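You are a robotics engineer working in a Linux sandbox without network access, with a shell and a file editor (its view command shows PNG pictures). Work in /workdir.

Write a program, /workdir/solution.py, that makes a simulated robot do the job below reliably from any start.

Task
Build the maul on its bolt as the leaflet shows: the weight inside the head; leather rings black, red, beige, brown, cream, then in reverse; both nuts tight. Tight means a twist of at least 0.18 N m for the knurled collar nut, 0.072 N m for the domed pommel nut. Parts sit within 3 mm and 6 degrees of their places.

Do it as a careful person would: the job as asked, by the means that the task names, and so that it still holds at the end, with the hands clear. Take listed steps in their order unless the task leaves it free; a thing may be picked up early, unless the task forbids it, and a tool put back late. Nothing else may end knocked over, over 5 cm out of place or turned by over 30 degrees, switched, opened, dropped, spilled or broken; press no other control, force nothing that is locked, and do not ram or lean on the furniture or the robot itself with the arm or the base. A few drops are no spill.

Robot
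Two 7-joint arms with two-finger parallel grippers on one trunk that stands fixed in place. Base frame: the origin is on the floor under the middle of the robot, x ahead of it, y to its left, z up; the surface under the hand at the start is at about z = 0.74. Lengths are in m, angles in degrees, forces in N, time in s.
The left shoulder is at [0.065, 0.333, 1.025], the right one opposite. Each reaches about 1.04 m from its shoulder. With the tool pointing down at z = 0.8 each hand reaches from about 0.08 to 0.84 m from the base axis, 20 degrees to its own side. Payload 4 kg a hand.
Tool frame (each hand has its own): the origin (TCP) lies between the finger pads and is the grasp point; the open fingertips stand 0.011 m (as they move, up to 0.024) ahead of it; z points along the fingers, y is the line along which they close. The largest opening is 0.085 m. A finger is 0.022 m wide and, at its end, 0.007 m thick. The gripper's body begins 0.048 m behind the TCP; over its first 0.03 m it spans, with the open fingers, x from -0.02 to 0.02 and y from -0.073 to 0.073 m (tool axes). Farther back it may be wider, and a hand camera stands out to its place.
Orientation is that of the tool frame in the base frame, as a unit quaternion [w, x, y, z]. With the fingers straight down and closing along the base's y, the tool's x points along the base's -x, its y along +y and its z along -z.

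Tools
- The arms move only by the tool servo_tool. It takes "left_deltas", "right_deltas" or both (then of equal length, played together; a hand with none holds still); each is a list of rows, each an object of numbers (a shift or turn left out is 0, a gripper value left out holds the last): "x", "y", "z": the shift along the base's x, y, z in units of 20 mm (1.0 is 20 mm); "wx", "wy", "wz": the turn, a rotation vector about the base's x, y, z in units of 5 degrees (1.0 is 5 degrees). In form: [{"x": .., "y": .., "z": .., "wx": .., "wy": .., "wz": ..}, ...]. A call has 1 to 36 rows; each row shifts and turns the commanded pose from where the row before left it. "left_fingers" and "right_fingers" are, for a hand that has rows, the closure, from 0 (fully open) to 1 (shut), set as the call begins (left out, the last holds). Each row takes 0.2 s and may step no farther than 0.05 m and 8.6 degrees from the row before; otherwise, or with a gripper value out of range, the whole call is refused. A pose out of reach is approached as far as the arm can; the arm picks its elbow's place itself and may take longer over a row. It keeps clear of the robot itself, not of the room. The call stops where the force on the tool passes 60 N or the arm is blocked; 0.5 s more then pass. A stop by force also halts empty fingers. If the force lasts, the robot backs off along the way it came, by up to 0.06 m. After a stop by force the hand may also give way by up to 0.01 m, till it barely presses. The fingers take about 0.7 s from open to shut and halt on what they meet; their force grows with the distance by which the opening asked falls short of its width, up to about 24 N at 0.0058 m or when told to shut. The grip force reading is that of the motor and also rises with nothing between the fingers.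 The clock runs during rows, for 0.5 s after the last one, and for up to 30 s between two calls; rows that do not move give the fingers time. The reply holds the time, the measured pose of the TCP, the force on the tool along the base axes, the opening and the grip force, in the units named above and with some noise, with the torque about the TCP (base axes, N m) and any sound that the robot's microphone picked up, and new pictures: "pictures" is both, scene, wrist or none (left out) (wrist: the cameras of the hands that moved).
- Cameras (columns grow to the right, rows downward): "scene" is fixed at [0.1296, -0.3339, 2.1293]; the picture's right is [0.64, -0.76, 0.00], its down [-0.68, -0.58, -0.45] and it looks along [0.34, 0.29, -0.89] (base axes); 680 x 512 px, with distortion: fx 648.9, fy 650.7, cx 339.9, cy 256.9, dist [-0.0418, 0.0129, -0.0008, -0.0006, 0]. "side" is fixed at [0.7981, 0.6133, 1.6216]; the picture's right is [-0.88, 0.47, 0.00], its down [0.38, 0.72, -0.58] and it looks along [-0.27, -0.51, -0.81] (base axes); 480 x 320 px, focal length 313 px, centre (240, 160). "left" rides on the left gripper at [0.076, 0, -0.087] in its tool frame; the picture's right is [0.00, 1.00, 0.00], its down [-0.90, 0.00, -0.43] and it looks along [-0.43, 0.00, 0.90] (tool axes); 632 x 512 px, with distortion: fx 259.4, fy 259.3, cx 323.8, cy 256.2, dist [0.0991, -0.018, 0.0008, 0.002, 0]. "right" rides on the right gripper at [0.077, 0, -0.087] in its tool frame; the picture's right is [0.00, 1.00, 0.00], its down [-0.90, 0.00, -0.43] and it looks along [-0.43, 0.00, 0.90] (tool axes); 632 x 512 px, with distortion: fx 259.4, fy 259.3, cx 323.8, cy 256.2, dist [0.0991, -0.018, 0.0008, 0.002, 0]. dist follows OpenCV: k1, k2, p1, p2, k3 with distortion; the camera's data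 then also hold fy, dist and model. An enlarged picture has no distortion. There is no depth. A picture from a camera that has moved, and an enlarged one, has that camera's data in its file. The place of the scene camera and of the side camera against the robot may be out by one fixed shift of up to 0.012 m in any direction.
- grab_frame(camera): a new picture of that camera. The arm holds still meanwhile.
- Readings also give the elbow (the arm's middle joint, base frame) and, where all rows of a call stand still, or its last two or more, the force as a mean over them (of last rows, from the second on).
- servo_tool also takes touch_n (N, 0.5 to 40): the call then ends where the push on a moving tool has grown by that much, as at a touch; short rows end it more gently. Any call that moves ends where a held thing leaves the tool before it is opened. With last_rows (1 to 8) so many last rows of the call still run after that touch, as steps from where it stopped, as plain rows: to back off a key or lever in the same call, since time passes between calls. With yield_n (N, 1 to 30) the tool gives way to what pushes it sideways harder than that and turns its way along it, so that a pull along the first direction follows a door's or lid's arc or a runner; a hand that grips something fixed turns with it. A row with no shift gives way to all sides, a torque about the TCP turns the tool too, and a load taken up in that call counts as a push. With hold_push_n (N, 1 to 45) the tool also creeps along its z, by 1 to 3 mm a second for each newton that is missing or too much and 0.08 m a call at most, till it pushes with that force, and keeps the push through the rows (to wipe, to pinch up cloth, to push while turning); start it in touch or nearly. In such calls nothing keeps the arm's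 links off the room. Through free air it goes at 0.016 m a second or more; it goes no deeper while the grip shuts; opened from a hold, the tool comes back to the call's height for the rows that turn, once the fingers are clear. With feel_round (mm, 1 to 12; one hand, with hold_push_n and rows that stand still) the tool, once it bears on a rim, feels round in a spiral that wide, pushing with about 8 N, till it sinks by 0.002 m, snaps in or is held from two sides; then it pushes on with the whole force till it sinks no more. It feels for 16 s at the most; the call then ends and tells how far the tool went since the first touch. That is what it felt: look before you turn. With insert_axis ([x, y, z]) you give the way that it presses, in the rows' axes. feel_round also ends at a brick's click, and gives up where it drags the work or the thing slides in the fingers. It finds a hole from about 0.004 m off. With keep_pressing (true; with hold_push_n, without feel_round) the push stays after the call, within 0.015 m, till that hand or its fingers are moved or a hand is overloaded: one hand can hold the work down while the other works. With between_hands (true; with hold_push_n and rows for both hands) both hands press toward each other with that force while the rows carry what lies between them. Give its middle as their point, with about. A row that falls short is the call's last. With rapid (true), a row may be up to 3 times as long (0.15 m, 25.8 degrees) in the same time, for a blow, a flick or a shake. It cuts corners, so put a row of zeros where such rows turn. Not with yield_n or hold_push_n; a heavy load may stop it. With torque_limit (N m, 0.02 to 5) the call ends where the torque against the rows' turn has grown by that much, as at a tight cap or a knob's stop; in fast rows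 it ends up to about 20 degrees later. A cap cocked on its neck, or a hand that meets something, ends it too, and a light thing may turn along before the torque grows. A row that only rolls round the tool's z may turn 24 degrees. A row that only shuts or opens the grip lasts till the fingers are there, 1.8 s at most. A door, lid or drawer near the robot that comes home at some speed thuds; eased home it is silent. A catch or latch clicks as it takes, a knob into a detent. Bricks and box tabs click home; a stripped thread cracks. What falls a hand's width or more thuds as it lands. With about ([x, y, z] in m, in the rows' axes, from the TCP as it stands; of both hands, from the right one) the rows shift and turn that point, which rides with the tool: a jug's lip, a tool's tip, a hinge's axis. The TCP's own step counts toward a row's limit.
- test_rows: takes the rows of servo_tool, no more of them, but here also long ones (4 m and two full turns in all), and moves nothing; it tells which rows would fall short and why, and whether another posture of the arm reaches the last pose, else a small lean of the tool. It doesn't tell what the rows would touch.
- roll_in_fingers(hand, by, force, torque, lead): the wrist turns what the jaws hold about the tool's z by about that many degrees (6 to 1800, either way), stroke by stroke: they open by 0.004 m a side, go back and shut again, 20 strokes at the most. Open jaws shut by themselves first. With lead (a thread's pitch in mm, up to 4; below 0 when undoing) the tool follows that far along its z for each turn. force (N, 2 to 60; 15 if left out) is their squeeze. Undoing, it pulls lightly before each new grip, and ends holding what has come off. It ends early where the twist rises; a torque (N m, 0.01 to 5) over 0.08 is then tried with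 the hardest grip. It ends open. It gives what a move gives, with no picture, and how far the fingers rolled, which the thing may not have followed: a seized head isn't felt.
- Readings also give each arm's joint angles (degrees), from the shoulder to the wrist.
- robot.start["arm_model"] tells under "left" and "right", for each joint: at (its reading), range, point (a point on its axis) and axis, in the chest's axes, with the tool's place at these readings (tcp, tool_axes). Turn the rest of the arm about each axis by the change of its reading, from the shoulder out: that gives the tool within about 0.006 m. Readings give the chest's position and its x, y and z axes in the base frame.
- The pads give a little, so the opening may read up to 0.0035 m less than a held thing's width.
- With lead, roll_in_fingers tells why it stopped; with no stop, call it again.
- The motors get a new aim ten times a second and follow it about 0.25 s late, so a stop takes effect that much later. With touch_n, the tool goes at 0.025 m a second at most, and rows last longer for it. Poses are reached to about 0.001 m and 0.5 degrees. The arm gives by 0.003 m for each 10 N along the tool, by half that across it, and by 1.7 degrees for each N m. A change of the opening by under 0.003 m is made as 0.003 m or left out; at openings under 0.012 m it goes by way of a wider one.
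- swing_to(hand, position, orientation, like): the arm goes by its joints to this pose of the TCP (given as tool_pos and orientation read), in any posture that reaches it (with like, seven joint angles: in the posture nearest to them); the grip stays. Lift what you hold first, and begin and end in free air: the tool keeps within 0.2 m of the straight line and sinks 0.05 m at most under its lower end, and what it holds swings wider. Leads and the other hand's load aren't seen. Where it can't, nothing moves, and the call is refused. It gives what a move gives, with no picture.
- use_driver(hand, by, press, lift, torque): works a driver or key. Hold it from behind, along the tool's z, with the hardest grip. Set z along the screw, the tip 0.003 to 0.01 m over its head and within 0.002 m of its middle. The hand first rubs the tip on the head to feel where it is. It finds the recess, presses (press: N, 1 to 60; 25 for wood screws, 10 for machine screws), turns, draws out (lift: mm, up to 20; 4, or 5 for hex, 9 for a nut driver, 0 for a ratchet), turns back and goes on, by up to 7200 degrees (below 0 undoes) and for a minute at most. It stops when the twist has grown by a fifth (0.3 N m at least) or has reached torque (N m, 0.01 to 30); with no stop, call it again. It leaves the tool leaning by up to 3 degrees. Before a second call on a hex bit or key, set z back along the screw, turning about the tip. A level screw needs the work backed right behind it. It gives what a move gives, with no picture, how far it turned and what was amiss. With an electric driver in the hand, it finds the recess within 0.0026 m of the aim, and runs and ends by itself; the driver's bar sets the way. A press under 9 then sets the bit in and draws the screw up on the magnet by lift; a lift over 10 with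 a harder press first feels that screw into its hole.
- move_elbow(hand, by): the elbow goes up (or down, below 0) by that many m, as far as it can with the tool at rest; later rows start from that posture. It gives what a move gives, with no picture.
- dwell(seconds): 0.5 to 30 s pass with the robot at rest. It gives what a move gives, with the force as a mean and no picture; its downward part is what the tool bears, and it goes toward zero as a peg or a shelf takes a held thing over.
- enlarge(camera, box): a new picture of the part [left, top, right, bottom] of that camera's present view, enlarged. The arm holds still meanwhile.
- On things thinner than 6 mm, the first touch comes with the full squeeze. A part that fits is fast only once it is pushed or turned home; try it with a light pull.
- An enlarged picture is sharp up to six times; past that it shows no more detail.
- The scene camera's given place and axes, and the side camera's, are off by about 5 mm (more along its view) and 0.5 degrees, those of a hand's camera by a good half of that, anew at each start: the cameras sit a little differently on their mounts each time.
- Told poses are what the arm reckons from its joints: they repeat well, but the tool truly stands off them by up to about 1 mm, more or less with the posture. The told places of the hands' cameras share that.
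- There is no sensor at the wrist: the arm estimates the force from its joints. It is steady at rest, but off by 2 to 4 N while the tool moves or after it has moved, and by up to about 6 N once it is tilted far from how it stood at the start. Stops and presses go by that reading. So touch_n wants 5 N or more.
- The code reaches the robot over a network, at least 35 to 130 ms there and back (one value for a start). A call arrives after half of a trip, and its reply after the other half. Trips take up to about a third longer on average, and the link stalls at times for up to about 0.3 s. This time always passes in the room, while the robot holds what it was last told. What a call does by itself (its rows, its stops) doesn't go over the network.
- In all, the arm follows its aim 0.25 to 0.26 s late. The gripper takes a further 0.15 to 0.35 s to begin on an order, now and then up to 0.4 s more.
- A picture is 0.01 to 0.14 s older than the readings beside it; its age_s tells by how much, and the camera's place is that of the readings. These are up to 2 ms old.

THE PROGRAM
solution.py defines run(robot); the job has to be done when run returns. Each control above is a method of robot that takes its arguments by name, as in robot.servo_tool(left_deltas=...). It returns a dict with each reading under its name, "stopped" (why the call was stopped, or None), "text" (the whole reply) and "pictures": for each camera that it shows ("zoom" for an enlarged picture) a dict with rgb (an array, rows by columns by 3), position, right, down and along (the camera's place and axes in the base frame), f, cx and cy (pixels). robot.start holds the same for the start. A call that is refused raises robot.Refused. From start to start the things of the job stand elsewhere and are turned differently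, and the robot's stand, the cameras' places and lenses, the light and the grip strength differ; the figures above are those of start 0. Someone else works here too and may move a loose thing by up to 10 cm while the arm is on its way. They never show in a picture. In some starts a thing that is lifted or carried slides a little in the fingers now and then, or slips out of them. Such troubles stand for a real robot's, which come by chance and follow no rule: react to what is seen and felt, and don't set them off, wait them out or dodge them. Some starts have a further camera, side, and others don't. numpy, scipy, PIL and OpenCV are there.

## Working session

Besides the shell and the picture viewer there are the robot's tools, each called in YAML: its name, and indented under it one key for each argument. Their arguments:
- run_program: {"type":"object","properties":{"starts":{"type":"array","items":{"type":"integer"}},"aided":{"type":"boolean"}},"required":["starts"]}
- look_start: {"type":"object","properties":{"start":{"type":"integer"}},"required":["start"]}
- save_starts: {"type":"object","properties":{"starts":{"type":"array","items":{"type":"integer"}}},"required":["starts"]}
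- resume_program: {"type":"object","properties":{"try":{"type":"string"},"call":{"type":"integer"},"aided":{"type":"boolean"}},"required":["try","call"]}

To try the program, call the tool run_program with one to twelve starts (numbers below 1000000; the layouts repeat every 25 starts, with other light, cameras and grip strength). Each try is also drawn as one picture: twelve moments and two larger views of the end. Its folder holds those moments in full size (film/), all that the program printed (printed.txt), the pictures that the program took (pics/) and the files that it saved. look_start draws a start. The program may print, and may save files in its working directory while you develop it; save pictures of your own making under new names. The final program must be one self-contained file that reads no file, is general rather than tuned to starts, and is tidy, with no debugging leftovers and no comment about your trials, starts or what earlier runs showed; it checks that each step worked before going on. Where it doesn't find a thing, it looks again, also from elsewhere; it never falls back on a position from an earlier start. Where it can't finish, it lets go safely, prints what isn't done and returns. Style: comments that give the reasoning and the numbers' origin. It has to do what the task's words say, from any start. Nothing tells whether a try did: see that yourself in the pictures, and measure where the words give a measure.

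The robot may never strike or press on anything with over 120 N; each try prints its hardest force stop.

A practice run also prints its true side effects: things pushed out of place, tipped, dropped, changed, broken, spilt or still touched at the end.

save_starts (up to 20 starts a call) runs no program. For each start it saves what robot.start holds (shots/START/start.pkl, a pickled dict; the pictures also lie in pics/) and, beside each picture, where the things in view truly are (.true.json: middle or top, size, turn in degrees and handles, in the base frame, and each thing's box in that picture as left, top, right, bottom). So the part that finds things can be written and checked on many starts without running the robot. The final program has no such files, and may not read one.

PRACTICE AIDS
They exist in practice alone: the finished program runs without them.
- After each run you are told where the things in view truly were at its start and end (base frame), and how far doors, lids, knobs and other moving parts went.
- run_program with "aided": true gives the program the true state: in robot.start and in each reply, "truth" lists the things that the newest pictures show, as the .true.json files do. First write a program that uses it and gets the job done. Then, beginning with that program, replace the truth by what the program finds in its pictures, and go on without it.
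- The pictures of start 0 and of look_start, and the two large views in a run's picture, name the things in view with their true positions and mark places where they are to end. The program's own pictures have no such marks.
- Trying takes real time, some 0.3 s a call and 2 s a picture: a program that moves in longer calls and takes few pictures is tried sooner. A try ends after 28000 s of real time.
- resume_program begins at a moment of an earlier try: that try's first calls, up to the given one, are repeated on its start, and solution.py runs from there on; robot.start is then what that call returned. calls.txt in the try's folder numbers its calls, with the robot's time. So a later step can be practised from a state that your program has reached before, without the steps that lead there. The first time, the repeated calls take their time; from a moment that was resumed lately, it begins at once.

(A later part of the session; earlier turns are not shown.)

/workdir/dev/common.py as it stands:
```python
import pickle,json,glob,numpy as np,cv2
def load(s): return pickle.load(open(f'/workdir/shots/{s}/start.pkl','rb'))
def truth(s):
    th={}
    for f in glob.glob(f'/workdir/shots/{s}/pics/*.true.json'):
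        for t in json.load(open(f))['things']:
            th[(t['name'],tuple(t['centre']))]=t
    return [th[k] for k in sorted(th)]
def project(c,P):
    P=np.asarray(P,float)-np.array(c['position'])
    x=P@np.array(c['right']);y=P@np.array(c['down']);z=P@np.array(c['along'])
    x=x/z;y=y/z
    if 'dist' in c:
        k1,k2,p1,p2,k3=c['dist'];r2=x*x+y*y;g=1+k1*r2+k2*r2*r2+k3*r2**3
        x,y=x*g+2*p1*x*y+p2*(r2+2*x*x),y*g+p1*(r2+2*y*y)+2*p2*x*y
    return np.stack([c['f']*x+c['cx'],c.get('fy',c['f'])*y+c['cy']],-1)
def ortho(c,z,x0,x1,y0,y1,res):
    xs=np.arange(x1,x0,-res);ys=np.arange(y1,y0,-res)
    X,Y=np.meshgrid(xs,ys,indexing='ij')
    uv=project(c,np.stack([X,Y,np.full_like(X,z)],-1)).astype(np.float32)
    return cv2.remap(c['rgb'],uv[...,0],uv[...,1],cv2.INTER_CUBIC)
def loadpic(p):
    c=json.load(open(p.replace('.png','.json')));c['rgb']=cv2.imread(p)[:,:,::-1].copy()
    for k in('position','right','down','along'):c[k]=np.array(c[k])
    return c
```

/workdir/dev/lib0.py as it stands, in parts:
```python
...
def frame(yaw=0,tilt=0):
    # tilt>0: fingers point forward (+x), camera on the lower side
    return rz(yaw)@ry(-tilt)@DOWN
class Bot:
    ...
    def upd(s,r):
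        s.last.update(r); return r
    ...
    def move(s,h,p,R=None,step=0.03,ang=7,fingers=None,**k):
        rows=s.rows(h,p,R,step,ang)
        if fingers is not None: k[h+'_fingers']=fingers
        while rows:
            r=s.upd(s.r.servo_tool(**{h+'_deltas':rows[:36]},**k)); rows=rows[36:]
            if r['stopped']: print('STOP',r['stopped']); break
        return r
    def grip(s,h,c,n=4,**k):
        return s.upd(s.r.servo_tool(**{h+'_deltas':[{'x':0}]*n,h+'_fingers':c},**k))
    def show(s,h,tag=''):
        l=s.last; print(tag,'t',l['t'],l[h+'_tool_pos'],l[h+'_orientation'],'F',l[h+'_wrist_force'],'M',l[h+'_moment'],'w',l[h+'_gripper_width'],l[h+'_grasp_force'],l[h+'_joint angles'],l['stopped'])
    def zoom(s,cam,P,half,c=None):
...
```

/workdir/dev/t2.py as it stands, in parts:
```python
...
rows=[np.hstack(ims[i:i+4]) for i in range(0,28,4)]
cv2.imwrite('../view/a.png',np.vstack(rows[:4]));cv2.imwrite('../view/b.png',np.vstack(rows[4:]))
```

run_program:
  starts: [1]
  aided: true

```text
start 1: the program ran to its end; ended at 49 s after 35 calls; force stops 0; side effects: none; picture: runs/005_start1/film.png
truly, at the start (base frame, m): brass head plate middle [0.625, 0.375, 0.759], turned -90.0 degrees; nylon head middle [0.734, 0.385, 0.774], turned -5.0 degrees; brass head plate middle [0.715, 0.295, 0.759], turned -90.0 degrees; steel weight middle [0.726, 0.188, 0.774], turned -1.0 degrees; black leather ring middle [0.484, -0.122, 0.751], turned -131.0 degrees; red leather ring middle [0.457, 0.331, 0.745], turned -33.0 degrees; beige leather ring middle [0.659, -0.129, 0.753], turned -95.0 degrees; brown leather ring middle [0.652, 0.255, 0.753], turned -137.0 degrees; cream leather ring middle [0.646, -0.253, 0.753], turned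 -41.0 degrees; cream leather ring middle [0.537, 0.403, 0.753], turned -61.0 degrees; brown leather ring middle [0.492, -0.362, 0.751], turned 125.0 degrees; beige leather ring middle [0.619, -0.367, 0.751], turned -148.0 degrees; red leather ring middle [0.333, -0.101, 0.745], turned -67.0 degrees; black leather ring middle [0.375, 0.375, 0.745], turned -39.0 degrees; butt washer middle [0.625, -0.315, 0.758], turned -90.0 degrees; knurled collar nut middle [0.571, 0.171, 0.754], turned -89.0 degrees
truly, at the end (base frame, m): brass head plate middle [0.625, 0.375, 0.759], turned -90.0 degrees; nylon head middle [0.734, 0.385, 0.774], turned -5.0 degrees; brass head plate middle [0.715, 0.295, 0.759], turned -90.0 degrees; steel weight middle [0.726, 0.188, 0.774], turned -1.0 degrees; black leather ring middle [0.484, -0.122, 0.751], turned -131.0 degrees; red leather ring middle [0.457, 0.331, 0.745], turned -33.0 degrees; beige leather ring middle [0.659, -0.129, 0.753], turned -95.0 degrees; brown leather ring middle [0.652, 0.255, 0.753], turned -137.0 degrees; cream leather ring middle [0.646, -0.253, 0.753], turned -41.0 degrees; cream leather ring middle [0.537, 0.403, 0.753], turned -61.0 degrees; brown leather ring middle [0.492, -0.362, 0.751], turned 125.0 degrees; beige leather ring middle [0.619, -0.367, 0.751], turned -148.0 degrees; red leather ring middle [0.333, -0.101, 0.745], turned -67.0 degrees; black leather ring middle [0.375, 0.375, 0.745], turned -39.0 degrees; butt washer middle [0.625, -0.315, 0.758], turned -90.0 degrees; knurled collar nut middle [0.571, 0.171, 0.754], turned -89.0 degrees
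418] [-0.002, 0.002, 1.0, -0.003] F [-0.4, 1.2, -0.4] M [-0.14, -0.16, -0.03] w 0.0851 0.1 [59.1, 62.7, 105.9, 55.8, -74.4, 117.5, -175.5] None
 t 15.5 [0.6249, 0.0298, 1.0189] [0.0, 0.71, 0.705, 0.001] F [0.8, 1.5, 1.0] M [-0.25, 0.04, 0.02] w 0.0851 0.0 [44.0, 59.0, 75.3, 33.5, -60.6, 107.9, -99.4] None
brass head plate t 20.8 [0.6549, 0.3741, 0.8686] [-0.001, 0.001, 1.0, -0.004] F [0.4, -0.2, 0.4] M [0.05, -0.02, 0.11] w 0.0851 0.0 [25.8, 68.5, 83.4, 68.6, -67.9, 92.3, -138.1] None
nylon head t 22.7 [0.764, 0.3854, 0.8845] [-0.002, -0.001, 1.0, 0.003] F [0.1, -0.4, 0.3] M [-0.05, -0.11, 0.04] w 0.0851 0.1 [4.4, 73.4, 76.1, 19.0, -71.2, 101.4, -165.6] None
steel weight t 24.7 [0.7566, 0.225, 0.884] [0.003, 0.001, 1.0, -0.001] F [0.7, 1.5, 0.1] M [-0.25, 0.19, -0.01] w 0.0851 0.1 [19.6, 75.5, 91.4, 23.2, -85.6, 103.6, -175.7] None
knurled collar nut t 26.8 [0.6011, 0.1717, 0.8638] [0.003, 0.002, 1.0, 0.001] F [0.5, 1.7, -0.2] M [-0.08, 0.06, -0.01] w 0.0851 0.1 [50.8, 75.9, 98.2, 78.0, -77.7, 100.4, -150.5] None
brown leather ring t 28.3 [0.682, 0.2544, 0.8631] [-0.005, 0.002, 1.0, 0.001] F [-0.6, 0.5, 0.2] M [-0.17, -0.02, 0.11] w 0.0851 0.0 [33.5, 76.2, 94.5, 59.2, -79.9, 101.3, -152.6] None
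 t 33.7 [0.6557, -0.3148, 0.868] [-0.001, 0.0, 1.0, 0.0] F [0.0, 0.9, -0.5] M [-0.14, -0.01, 0.03] w 0.0851 0.0 [-7.0, 49.1, -17.4, 66.6, 14.2, 66.4, 169.5] None
 t 36.3 [0.7499, -0.1548, 0.8676] [0.0, 0.0, 1.0, 0.0] F [-1.7, -0.2, 0.2] M [-0.04, -0.32, -0.16] w 0.0851 0.1 [12.3, 71.7, -15.7, 15.7, 14.9, 93.1, 163.4] None
 t 38.8 [0.5136, -0.1223, 0.862] [0.002, 0.0, 1.0, 0.0] F [0.3, 0.3, 0.7] M [0.04, -0.05, 0.1] w 0.0851 0.0 [13.3, 37.9, -18.0, 90.9, 13.9, 53.2, 143.8] None
 t 41.3 [0.5136, -0.1222, 0.8618] [0.0, 0.0, 1.0, 0.0] F [-0.3, -0.1, 1.0] M [0.08, -0.22, 0.11] w 0.0 25.9 [13.2, 38.1, -18.1, 90.7, 13.8, 53.4, 144.0] None
0.8 t 43.2 [0.5136, -0.1222, 0.8618] [0.0, 0.0, 1.0, 0.0] F [-0.3, -0.2, 0.9] M [0.1, -0.21, 0.11] w 0.0168 0.1 [13.2, 38.1, -18.1, 90.7, 13.8, 53.4, 144.0] None
0.6 t 45.0 [0.5136, -0.1222, 0.8618] [0.0, 0.0, 1.0, 0.0] F [-0.3, -0.1, 0.9] M [0.07, -0.21, 0.1] w 0.0339 0.0 [13.2, 38.1, -18.1, 90.7, 13.8, 53.4, 144.0] None
0.4 t 47.0 [0.5136, -0.1222, 0.8618] [0.0, 0.0, 1.0, 0.0] F [-0.3, -0.2, 0.9] M [0.09, -0.2, 0.1] w 0.0508 0.0 [13.2, 38.1, -18.1, 90.7, 13.8, 53.4, 144.0] None
0.2 t 48.8 [0.5136, -0.1222, 0.8618] [0.0, 0.0, 1.0, 0.0] F [-0.3, -0.3, 0.9] M [0.1, -0.21, 0.1] w 0.0679 0.1 [13.2, 38.1, -18.1, 90.7, 13.8, 53.4, 144.0] None
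```

```bash
cd /workdir; head -4 runs/005_start1/printed.txt; ls runs/005_start1/pics | grep png | tr '\n' ' '; cat > dev/mont.py <<'E'
import sys,cv2,numpy as np,os
# mont.py out cols scale files...
out,cols,sc=sys.argv[1],int(sys.argv[2]),float(sys.argv[3]);fs=sys.argv[4:]
ims=[cv2.imread(f) for f in fs]
H=max(i.shape[0] for i in ims);W=max(i.shape[1] for i in ims)
T=[]
for f,i in zip(fs,ims):
    t=np.zeros((H,W,3),np.uint8);t[:i.shape[0],:i.shape[1]]=i
    t=cv2.resize(t,None,fx=sc,fy=sc,interpolation=cv2.INTER_AREA if sc<1 else cv2.INTER_CUBIC)
    cv2.putText(t,os.path.basename(f)[:-4],(4,14),0,0.5,(0,255,255),1);T.append(t)
while len(T)%cols:T.append(T[0]*0)
cv2.imwrite(out,np.vstack([np.hstack(T[i:i+cols]) for i in range(0,len(T),cols)]))
E
cd runs/005_start1/pics; python3 /workdir/dev/mont.py /workdir/view/a.png 3 0.9 $(ls *.png | grep -v ^000 | head -9);  python3 /workdir/dev/mont.py /workdir/view/b.png 4 0.7 $(ls *zoom.png | tail -8) $(ls *right.png | tail -2)
```

```text
 t 5.0 [0.5002, 0.0303, 1.0495] [0.001, 0.002, 1.0, 0.003] F [0.2, 1.5, -0.2] M [-0.26, 0.01, -0.03] w 0.0851 0.0 [68.1, 55.7, 97.9, 64.8, -60.3, 109.9, -175.2] None
 t 8.0 [0.5201, 0.0311, 0.9302] [0.502, -0.002, 0.865, -0.005] F [-2.2, 3.5, -0.1] M [-0.19, -0.2, -0.21] w 0.0851 0.0 [99.2, 104.7, 121.6, 125.5, -106.7, 67.9, -159.0] None
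 t 12.1 [0.5453, 0.0319, 1.0418] [-0.002, 0.002, 1.0, -0.003] F [-0.4, 1.2, -0.4] M [-0.14, -0.16, -0.03] w 0.0851 0.1 [59.1, 62.7, 105.9, 55.8, -74.4, 117.5, -175.5] None
 t 15.5 [0.6249, 0.0298, 1.0189] [0.0, 0.71, 0.705, 0.001] F [0.8, 1.5, 1.0] M [-0.25, 0.04, 0.02] w 0.0851 0.0 [44.0, 59.0, 75.3, 33.5, -60.6, 107.9, -99.4] None
000_left.png 000_right.png 000_scene.png 000_side.png 004_left.png 005_zoom.png 006_zoom.png 007_zoom.png 008_zoom.png 011_left.png 012_zoom.png 013_left.png 014_zoom.png 017_left.png 018_zoom.png 019_left.png 020_zoom.png 021_left.png 023_zoom.png 024_left.png 025_zoom.png 026_left.png 027_zoom.png 030_right.png 031_zoom.png 032_right.png 034_zoom.png 035_right.png 036_zoom.png 037_right.png 
```

View /workdir/view/a.png

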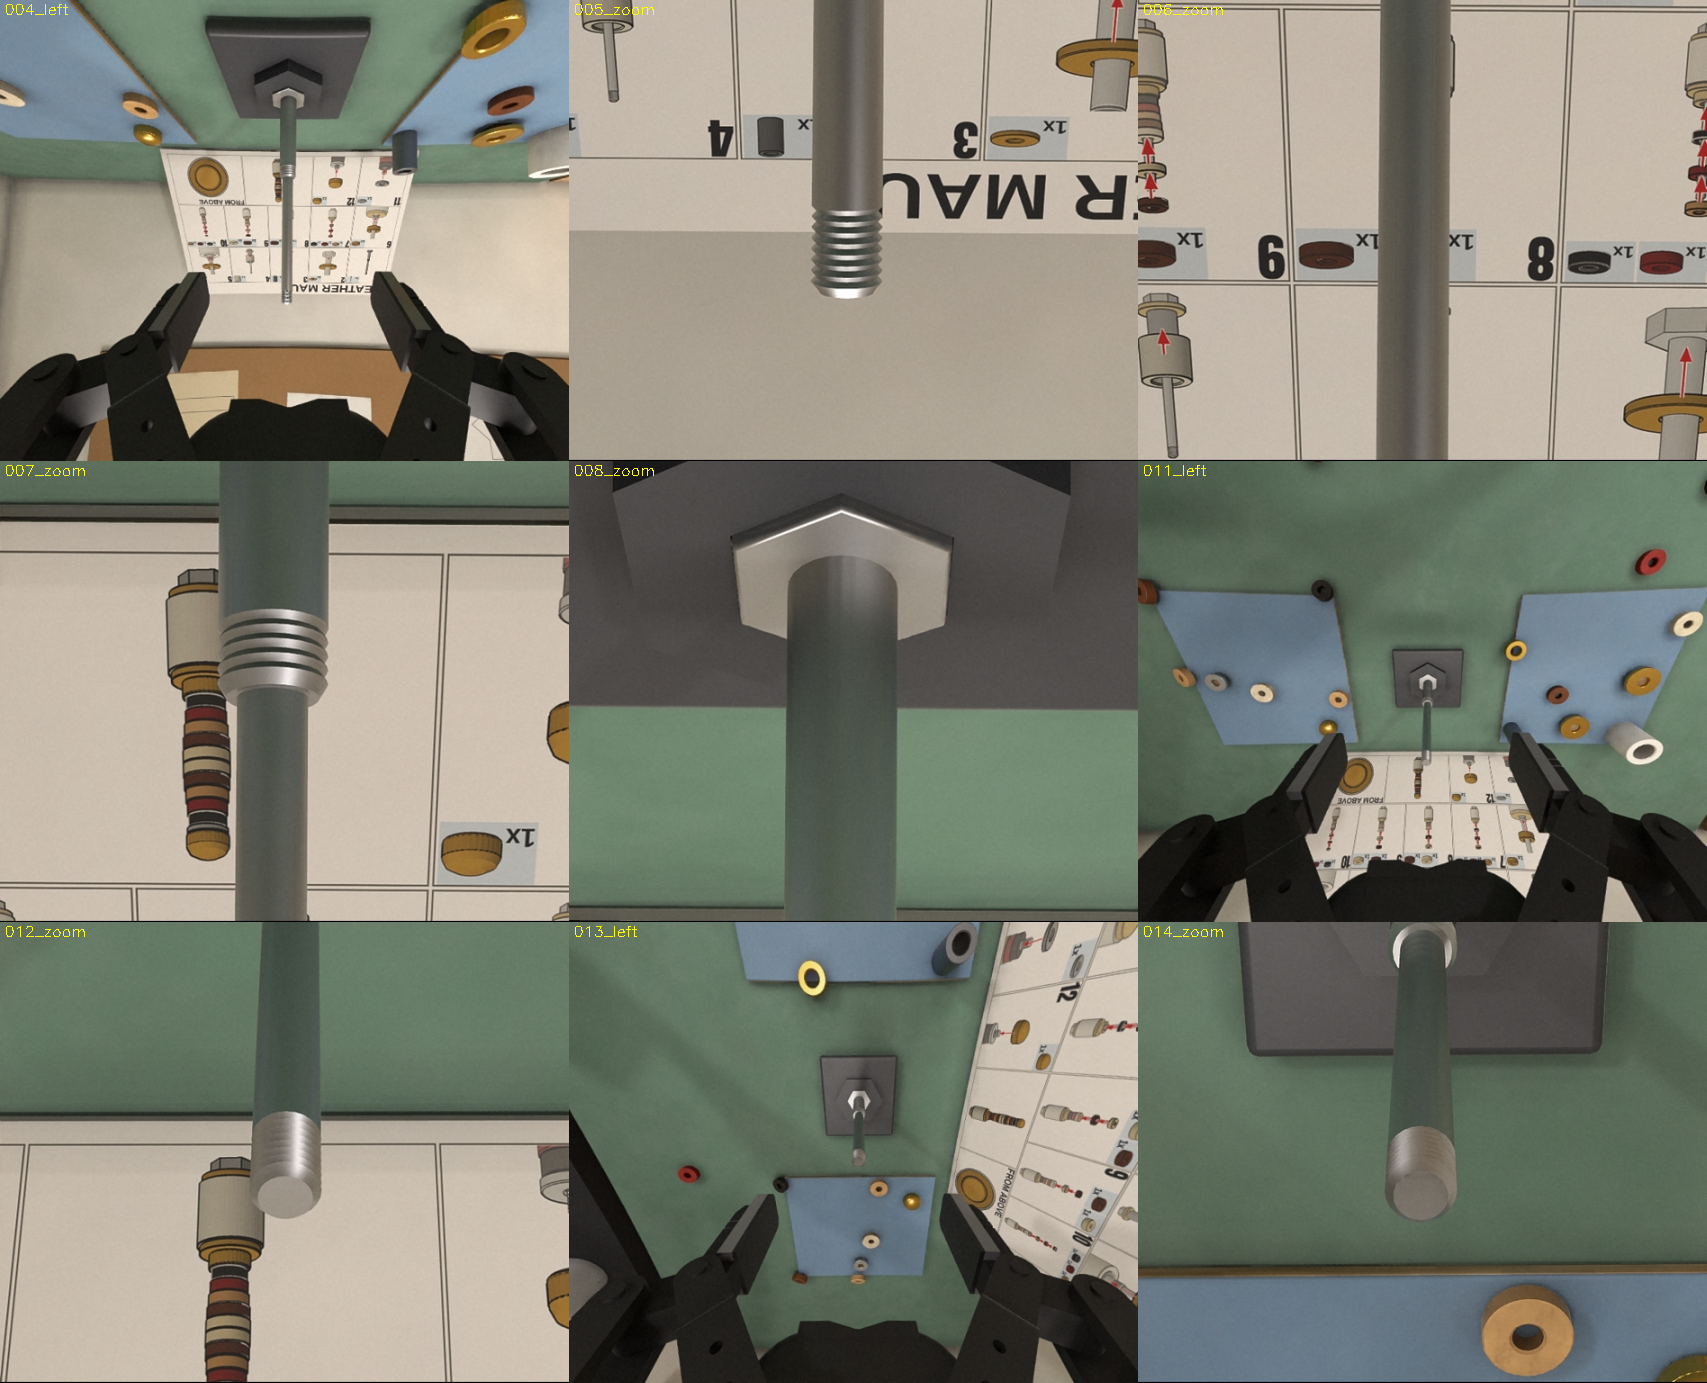

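View /workdir/view/b.png

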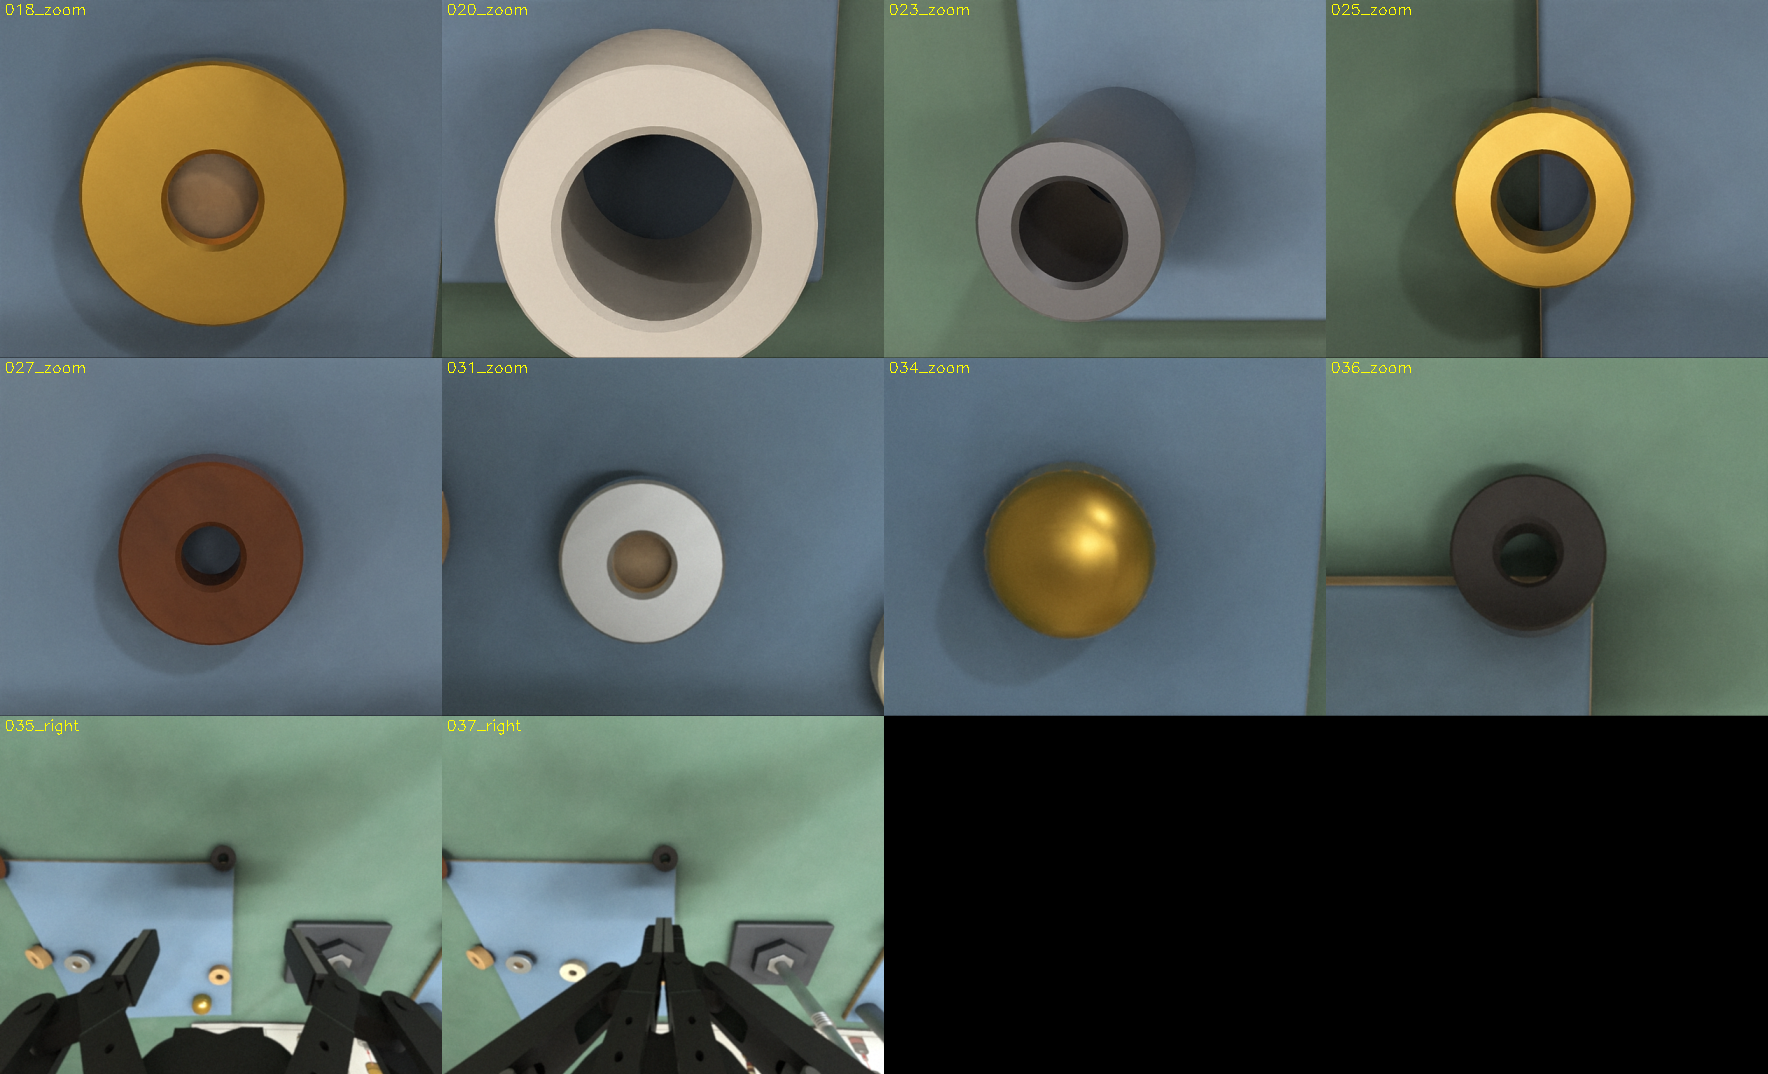

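```bash
cd /workdir; cat > dev/e2.py <<'E'
def q(R):
    x=Rot.from_matrix(R).as_quat(); return [float(v) for v in(x[3],x[0],x[1],x[2])]
def run(robot):
    b=Bot(robot)
    r=b.upd(robot.swing_to(hand='left',position=[0.42,0.05,0.90],orientation=q(frame(0,0)),like=[0,30,0,80,0,70,180])); b.show('left'); print(r['text'])
    b.move('right',[0.42,-0.22,1.06],frame(90,65),pictures='wrist'); b.show('right')
    b.zoom('right',[0.42,0.05,1.0],0.16)
    b.grip('left',0.65)
    b.zoom('right',[0.42,0.05,0.94],0.09)
    b.move('left',[0.42,0.05,0.90],frame(90,0)); b.show('left')
    b.zoom('right',[0.42,0.05,1.0],0.16)
    b.zoom('right',[0.42,0.05,0.94],0.09)
    b.grip('left',0)
    b.zoom('right',[0.42,0.05,0.94],0.09)
    b.move('left',[0.42,0.05,0.90],frame(0,0)); b.move('left',[0.42,0.05,0.90],frame(-90,0)); b.show('left')
    b.zoom('right',[0.42,0.05,1.0],0.16)
E
cat dev/lib0.py dev/e2.py > solution.py
```

```text
(no output)
```

run_program:
  starts: [1]
  aided: true

```text
start 1: the program ran to its end; ended at 35 s after 13 calls; force stops 0; side effects: none; picture: runs/006_start1/film.png
truly, at the start (base frame, m): brass head plate middle [0.625, 0.375, 0.759], turned -90.0 degrees; nylon head middle [0.734, 0.385, 0.774], turned -5.0 degrees; brass head plate middle [0.715, 0.295, 0.759], turned -90.0 degrees; steel weight middle [0.726, 0.188, 0.774], turned -1.0 degrees; black leather ring middle [0.484, -0.122, 0.751], turned -131.0 degrees; red leather ring middle [0.457, 0.331, 0.745], turned -33.0 degrees; beige leather ring middle [0.659, -0.129, 0.753], turned -95.0 degrees; brown leather ring middle [0.652, 0.255, 0.753], turned -137.0 degrees; cream leather ring middle [0.646, -0.253, 0.753], turned -41.0 degrees; cream leather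 ring middle [0.537, 0.403, 0.753], turned -61.0 degrees; brown leather ring middle [0.492, -0.362, 0.751], turned 125.0 degrees; beige leather ring middle [0.619, -0.367, 0.751], turned -148.0 degrees; red leather ring middle [0.333, -0.101, 0.745], turned -67.0 degrees; black leather ring middle [0.375, 0.375, 0.745], turned -39.0 degrees; butt washer middle [0.625, -0.315, 0.758], turned -90.0 degrees; knurled collar nut middle [0.571, 0.171, 0.754], turned -89.0 degrees
truly, at the end (base frame, m): brass head plate middle [0.625, 0.375, 0.759], turned -90.0 degrees; nylon head middle [0.734, 0.385, 0.774], turned -5.0 degrees; brass head plate middle [0.715, 0.295, 0.759], turned -90.0 degrees; steel weight middle [0.726, 0.188, 0.774], turned -1.0 degrees; black leather ring middle [0.484, -0.122, 0.751], turned -131.0 degrees; red leather ring middle [0.457, 0.331, 0.745], turned -33.0 degrees; beige leather ring middle [0.659, -0.129, 0.753], turned -95.0 degrees; brown leather ring middle [0.652, 0.255, 0.753], turned -137.0 degrees; cream leather ring middle [0.646, -0.253, 0.753], turned -41.0 degrees; cream leather ring middle [0.537, 0.403, 0.753], turned -61.0 degrees; brown leather ring middle [0.492, -0.362, 0.751], turned 125.0 degrees; beige leather ring middle [0.619, -0.367, 0.751], turned -148.0 degrees; red leather ring middle [0.333, -0.101, 0.745], turned -67.0 degrees; black leather ring middle [0.375, 0.375, 0.745], turned -39.0 degrees; butt washer middle [0.625, -0.315, 0.758], turned -90.0 degrees; knurled collar nut middle [0.571, 0.171, 0.754], turned -89.0 degrees
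 t 15.7 [0.4197, 0.0497, 0.8998] [0.001, -0.001, 1.0, -0.002] F [2.0, 0.9, 0.4] M [-0.1, 0.25, 0.1] w 0.0851 0.1 [37.0, 28.6, -1.0, 97.5, 0.4, 53.7, 141.8] None
t: 15.7
left_tool_pos: [0.4197, 0.0497, 0.8998]
left_orientation: [0.001, -0.001, 1.0, -0.002]
left_wrist_force: [2.0, 0.9, 0.4]
left_moment: [-0.1, 0.25, 0.1]
left_gripper_width: 0.0851
left_grasp_force: 0.1
left_joint angles: [37.0, 28.6, -1.0, 97.5, 0.4, 53.7, 141.8]
left_elbow: [0.2241, 0.213, 1.394]
right_tool_pos: [0.4458, -0.1128, 1.1166]
right_orientation: [0.0, 0.0, 1.0, 0.0]
right_wrist_force: [0.4, -0.7, -0.4]
right_moment: [0.11, 0.04, -0.01]
right_gripper_width: 0.0851
right_grasp_force: 0.0
right_joint angles: [11.4, 20.0, -27.3, 71.3, 9.1, 90.7, 142.7]
right_elbow: [0.2001, -0.308, 1.4211]
chest position: [-0.0001, 0.0, 1.0247]
chest axes: [[1.0, 0.0, 0.0], [0.0, 1.0, 0.0], [0.0, 0.0, 1.0]]
STOP stopped in row 10 (right hand): the arm was blocked (upper arm on something outside); the commanded pose is now the measured one
 t 19.1 [0.4329, -0.1668, 1.0878] [0.213, -0.335, 0.894, 0.207] F [-0.6, 1.2, 1.8] M [-0.16, -0.05, -0.07] w 0.0851 0.0 [-64.7, 38.4, -107.0, 107.5, 25.6, 53.3, 175.8] stopped in row 10 (right hand): the arm was blocked (upper arm on something outside); the commanded pose is now the measured one
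 t 24.8 [0.4193, 0.0511, 0.8999] [-0.001, -0.707, 0.707, -0.001] F [0.6, 0.8, 0.8] M [-0.14, 0.14, -0.02] w 0.0297 0.2 [51.9, 29.2, 20.9, 98.2, -12.4, 54.9, 63.8] None
 t 34.9 [0.4187, 0.0484, 0.8994] [-0.001, 0.706, 0.708, 0.002] F [2.2, 0.8, 0.4] M [-0.05, 0.39, 0.05] w 0.0851 0.1 [-2.6, 67.9, -95.1, 95.7, 67.5, 92.7, 175.2] None
```

```bash
cd /workdir/runs/006_start1; python3 /workdir/dev/mont.py /workdir/view/a.png 3 0.9 $(ls pics/*zoom.png)
```

```text
(no output)
```

View /workdir/runs/006_start1/film.png

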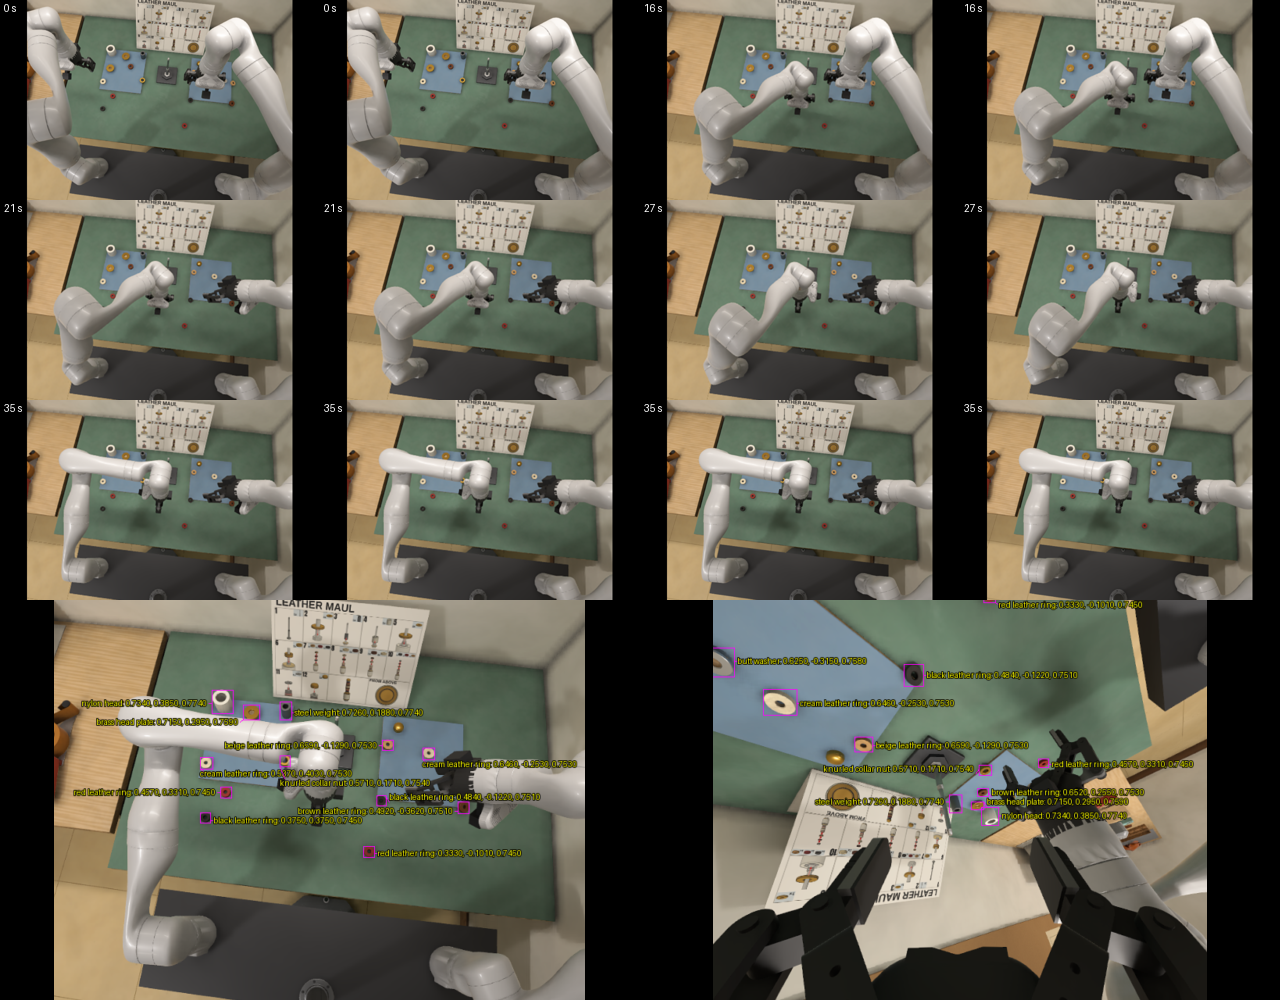

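View /workdir/view/a.png

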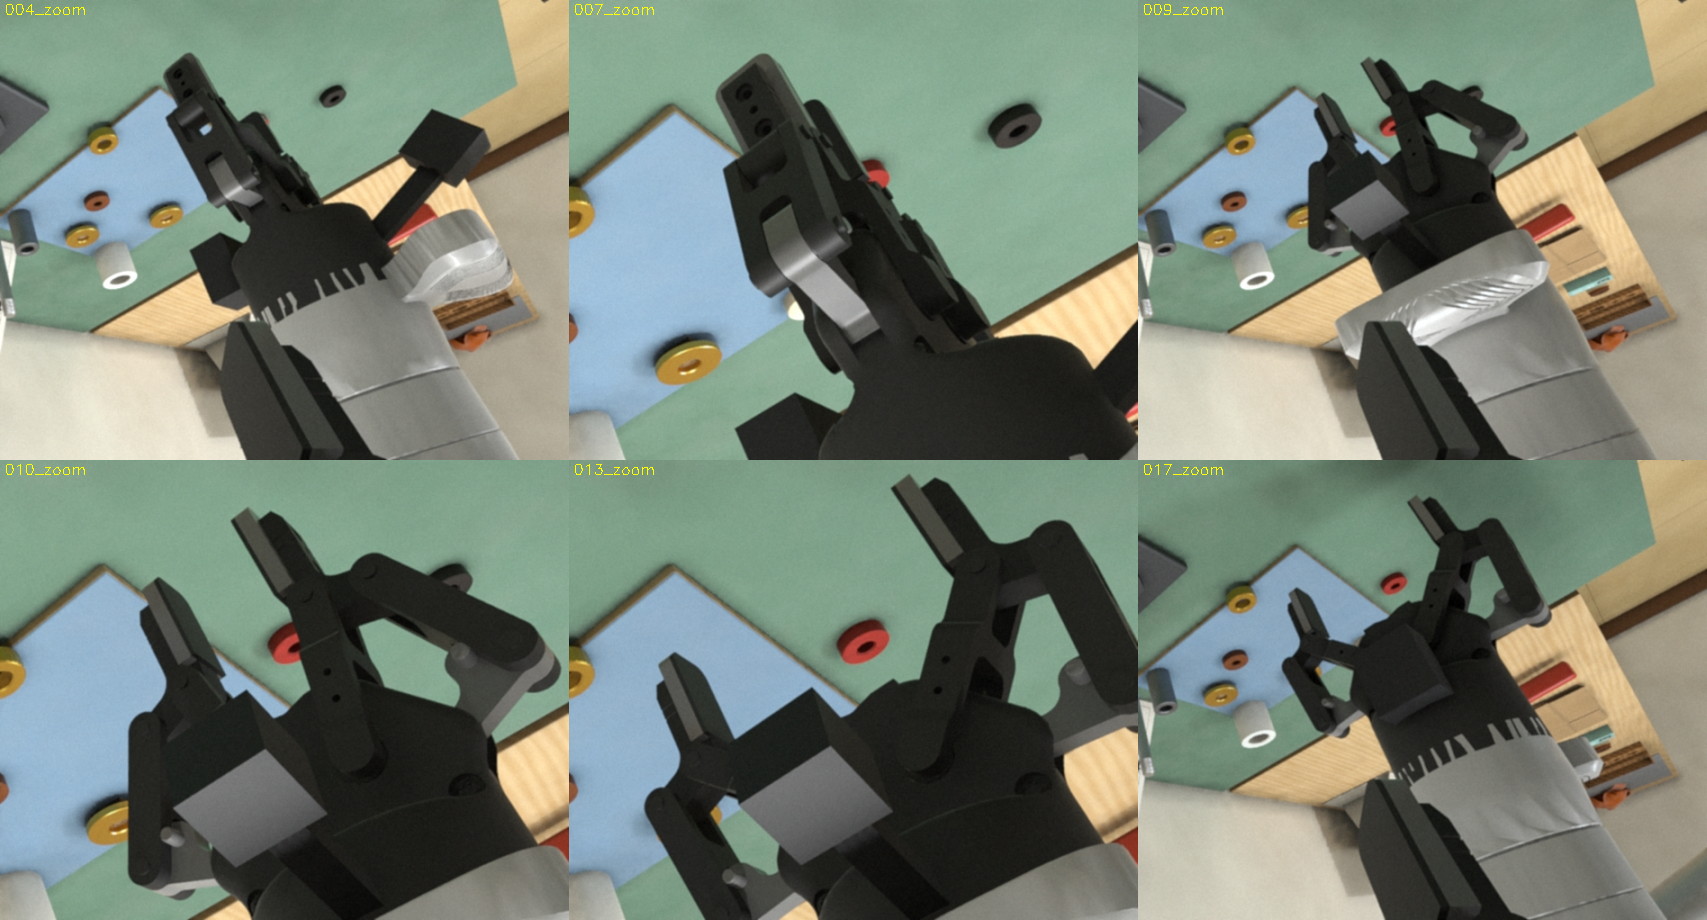

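```bash
cd /workdir/dev; cat > t3.py <<'E'
from common import *
for s in range(25):
    d=load(s);T=truth(s)
    w=[t for t in T if t['name']=='butt washer'][0]['centre'];p=[t for t in T if t['name']=='brass head plate'][0]['centre']
    print(s,'bolt~',w[0],round(w[1]+0.345,3),'L',np.round(d['left_joint angles']).astype(int),'R',np.round(d['right_joint angles']).astype(int),d['right_elbow'][1])
# room
d=load(1);c=d['pictures']['scene']
im=ortho(c,0.74,0.0,1.1,-0.8,0.8,0.002)[:,:,::-1].copy()
for x in np.arange(0,1.11,0.1): v=int((1.1-x)/0.002);cv2.line(im,(0,v),(12,v),(0,255,255));cv2.putText(im,'%.1f'%x,(14,v+4),0,0.35,(0,255,255))
for y in np.arange(-0.8,0.81,0.1): u=int((0.8-y)/0.002);cv2.line(im,(u,0),(u,550),(0,200,200));cv2.putText(im,'%.1f'%y,(u+2,545),0,0.35,(0,255,255))
cv2.imwrite('../view/a.png',im)
E
python3 t3.py
```

```text
0 bolt~ 0.625 0.03 L [  58   19   79   87  -19   89 -160] R [  8  18 -28  76   8  88 145] -0.317
1 bolt~ 0.625 0.03 L [  23   19   47   87  -14   80 -155] R [ 12  20 -27  71   9  91 143] -0.308
2 bolt~ 0.62 -0.082 L [ -4  14 -34  85   8  84 150] R [ -6  20 -44  84  14  82 141] -0.3511
3 bolt~ 0.625 -0.12 L [ -5  27 -37  76  16  82 149] R [128 -31  72  85  30 103 129] -0.4911
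4 bolt~ 0.725 -0.07 L [-13  18 -30  85   9  79 162] R [-11  16 -46  83  12  86 146] -0.3588
5 bolt~ 0.675 -0.12 L [ -1  16 -35  79   9  88 146] R [-26  20 -67  81  18  91 140] -0.3989
6 bolt~ 0.629 -0.017 L [-35  27 -71  79  26  92 148] R [ 39  11   0  76   0  93 141] -0.2841
7 bolt~ 0.625 -0.02 L [  1  12 -27  82   6  87 152] R [ 14  20 -24  70   8  92 144] -0.3031
8 bolt~ 0.626 -0.03 L [ -8  12 -38  80   7  91 152] R [ -4  20 -42  86  14  79 141] -0.347
9 bolt~ 0.625 0.03 L [-46  33 -86  85  33  92 142] R [-10  18 -45  88  13  80 144] -0.3592
10 bolt~ 0.625 -0.07 L [-11   9 -34  82   5  91 157] R [-10  19 -49  82  14  85 141] -0.3612
11 bolt~ 0.586 -0.143 L [  6  13 -23  74   5  93 152] R [122 -29  73  91  28  97 133] -0.4921
12 bolt~ 0.625 -0.02 L [131 -44  72  84  44 107 130] R [ 14  20 -25  74   8  88 143] -0.3029
13 bolt~ 0.621 -0.089 L [ -6  14 -37  78   8  91 150] R [  9  20 -30  72  10  91 142] -0.3131
14 bolt~ 0.675 -0.17 L [  6  20 -32  77  10  86 142] R [-43  17 -78  87  17  89 146] -0.418
15 bolt~ 0.682 -0.139 L [ 15  20 -24  71   8  90 143] R [ -8  14 -41  76   9  93 149] -0.3519
16 bolt~ 0.626 -0.163 L [ 17  22 -23  68   8  91 141] R [120 -33  80  84  33 100 145] -0.517
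17 bolt~ 0.625 -0.02 L [ -2   7 -22  85   3  89 160] R [ 22  22 -17  66   6  92 142] -0.2762
18 bolt~ 0.625 0.08 L [  28   23   52   84  -18   82 -156] R [ 41  14   0  70   0  96 139] -0.266
19 bolt~ 0.625 -0.07 L [ -7  20 -28  82   9  80 160] R [ 34   7  -1  80   0  94 145] -0.307
20 bolt~ 0.625 -0.12 L [-20  22 -62  85  19  84 138] R [-36  34 -78  84  33  88 139] -0.473
21 bolt~ 0.625 -0.12 L [ 18   8 -22  80   3  92 141] R [-44  24 -88  85  24  94 138] -0.451
22 bolt~ 0.625 -0.02 L [-21  23 -47  83  17  81 154] R [  1  20 -37  85  12  79 141] -0.334
23 bolt~ 0.68 0.021 L [-41  28 -74  84  26  88 148] R [ 19  21 -20  67   7  93 143] -0.287
24 bolt~ 0.625 -0.12 L [  8  17 -27  75   8  90 146] R [-49  31 -87  83  31  94 145] -0.497
```

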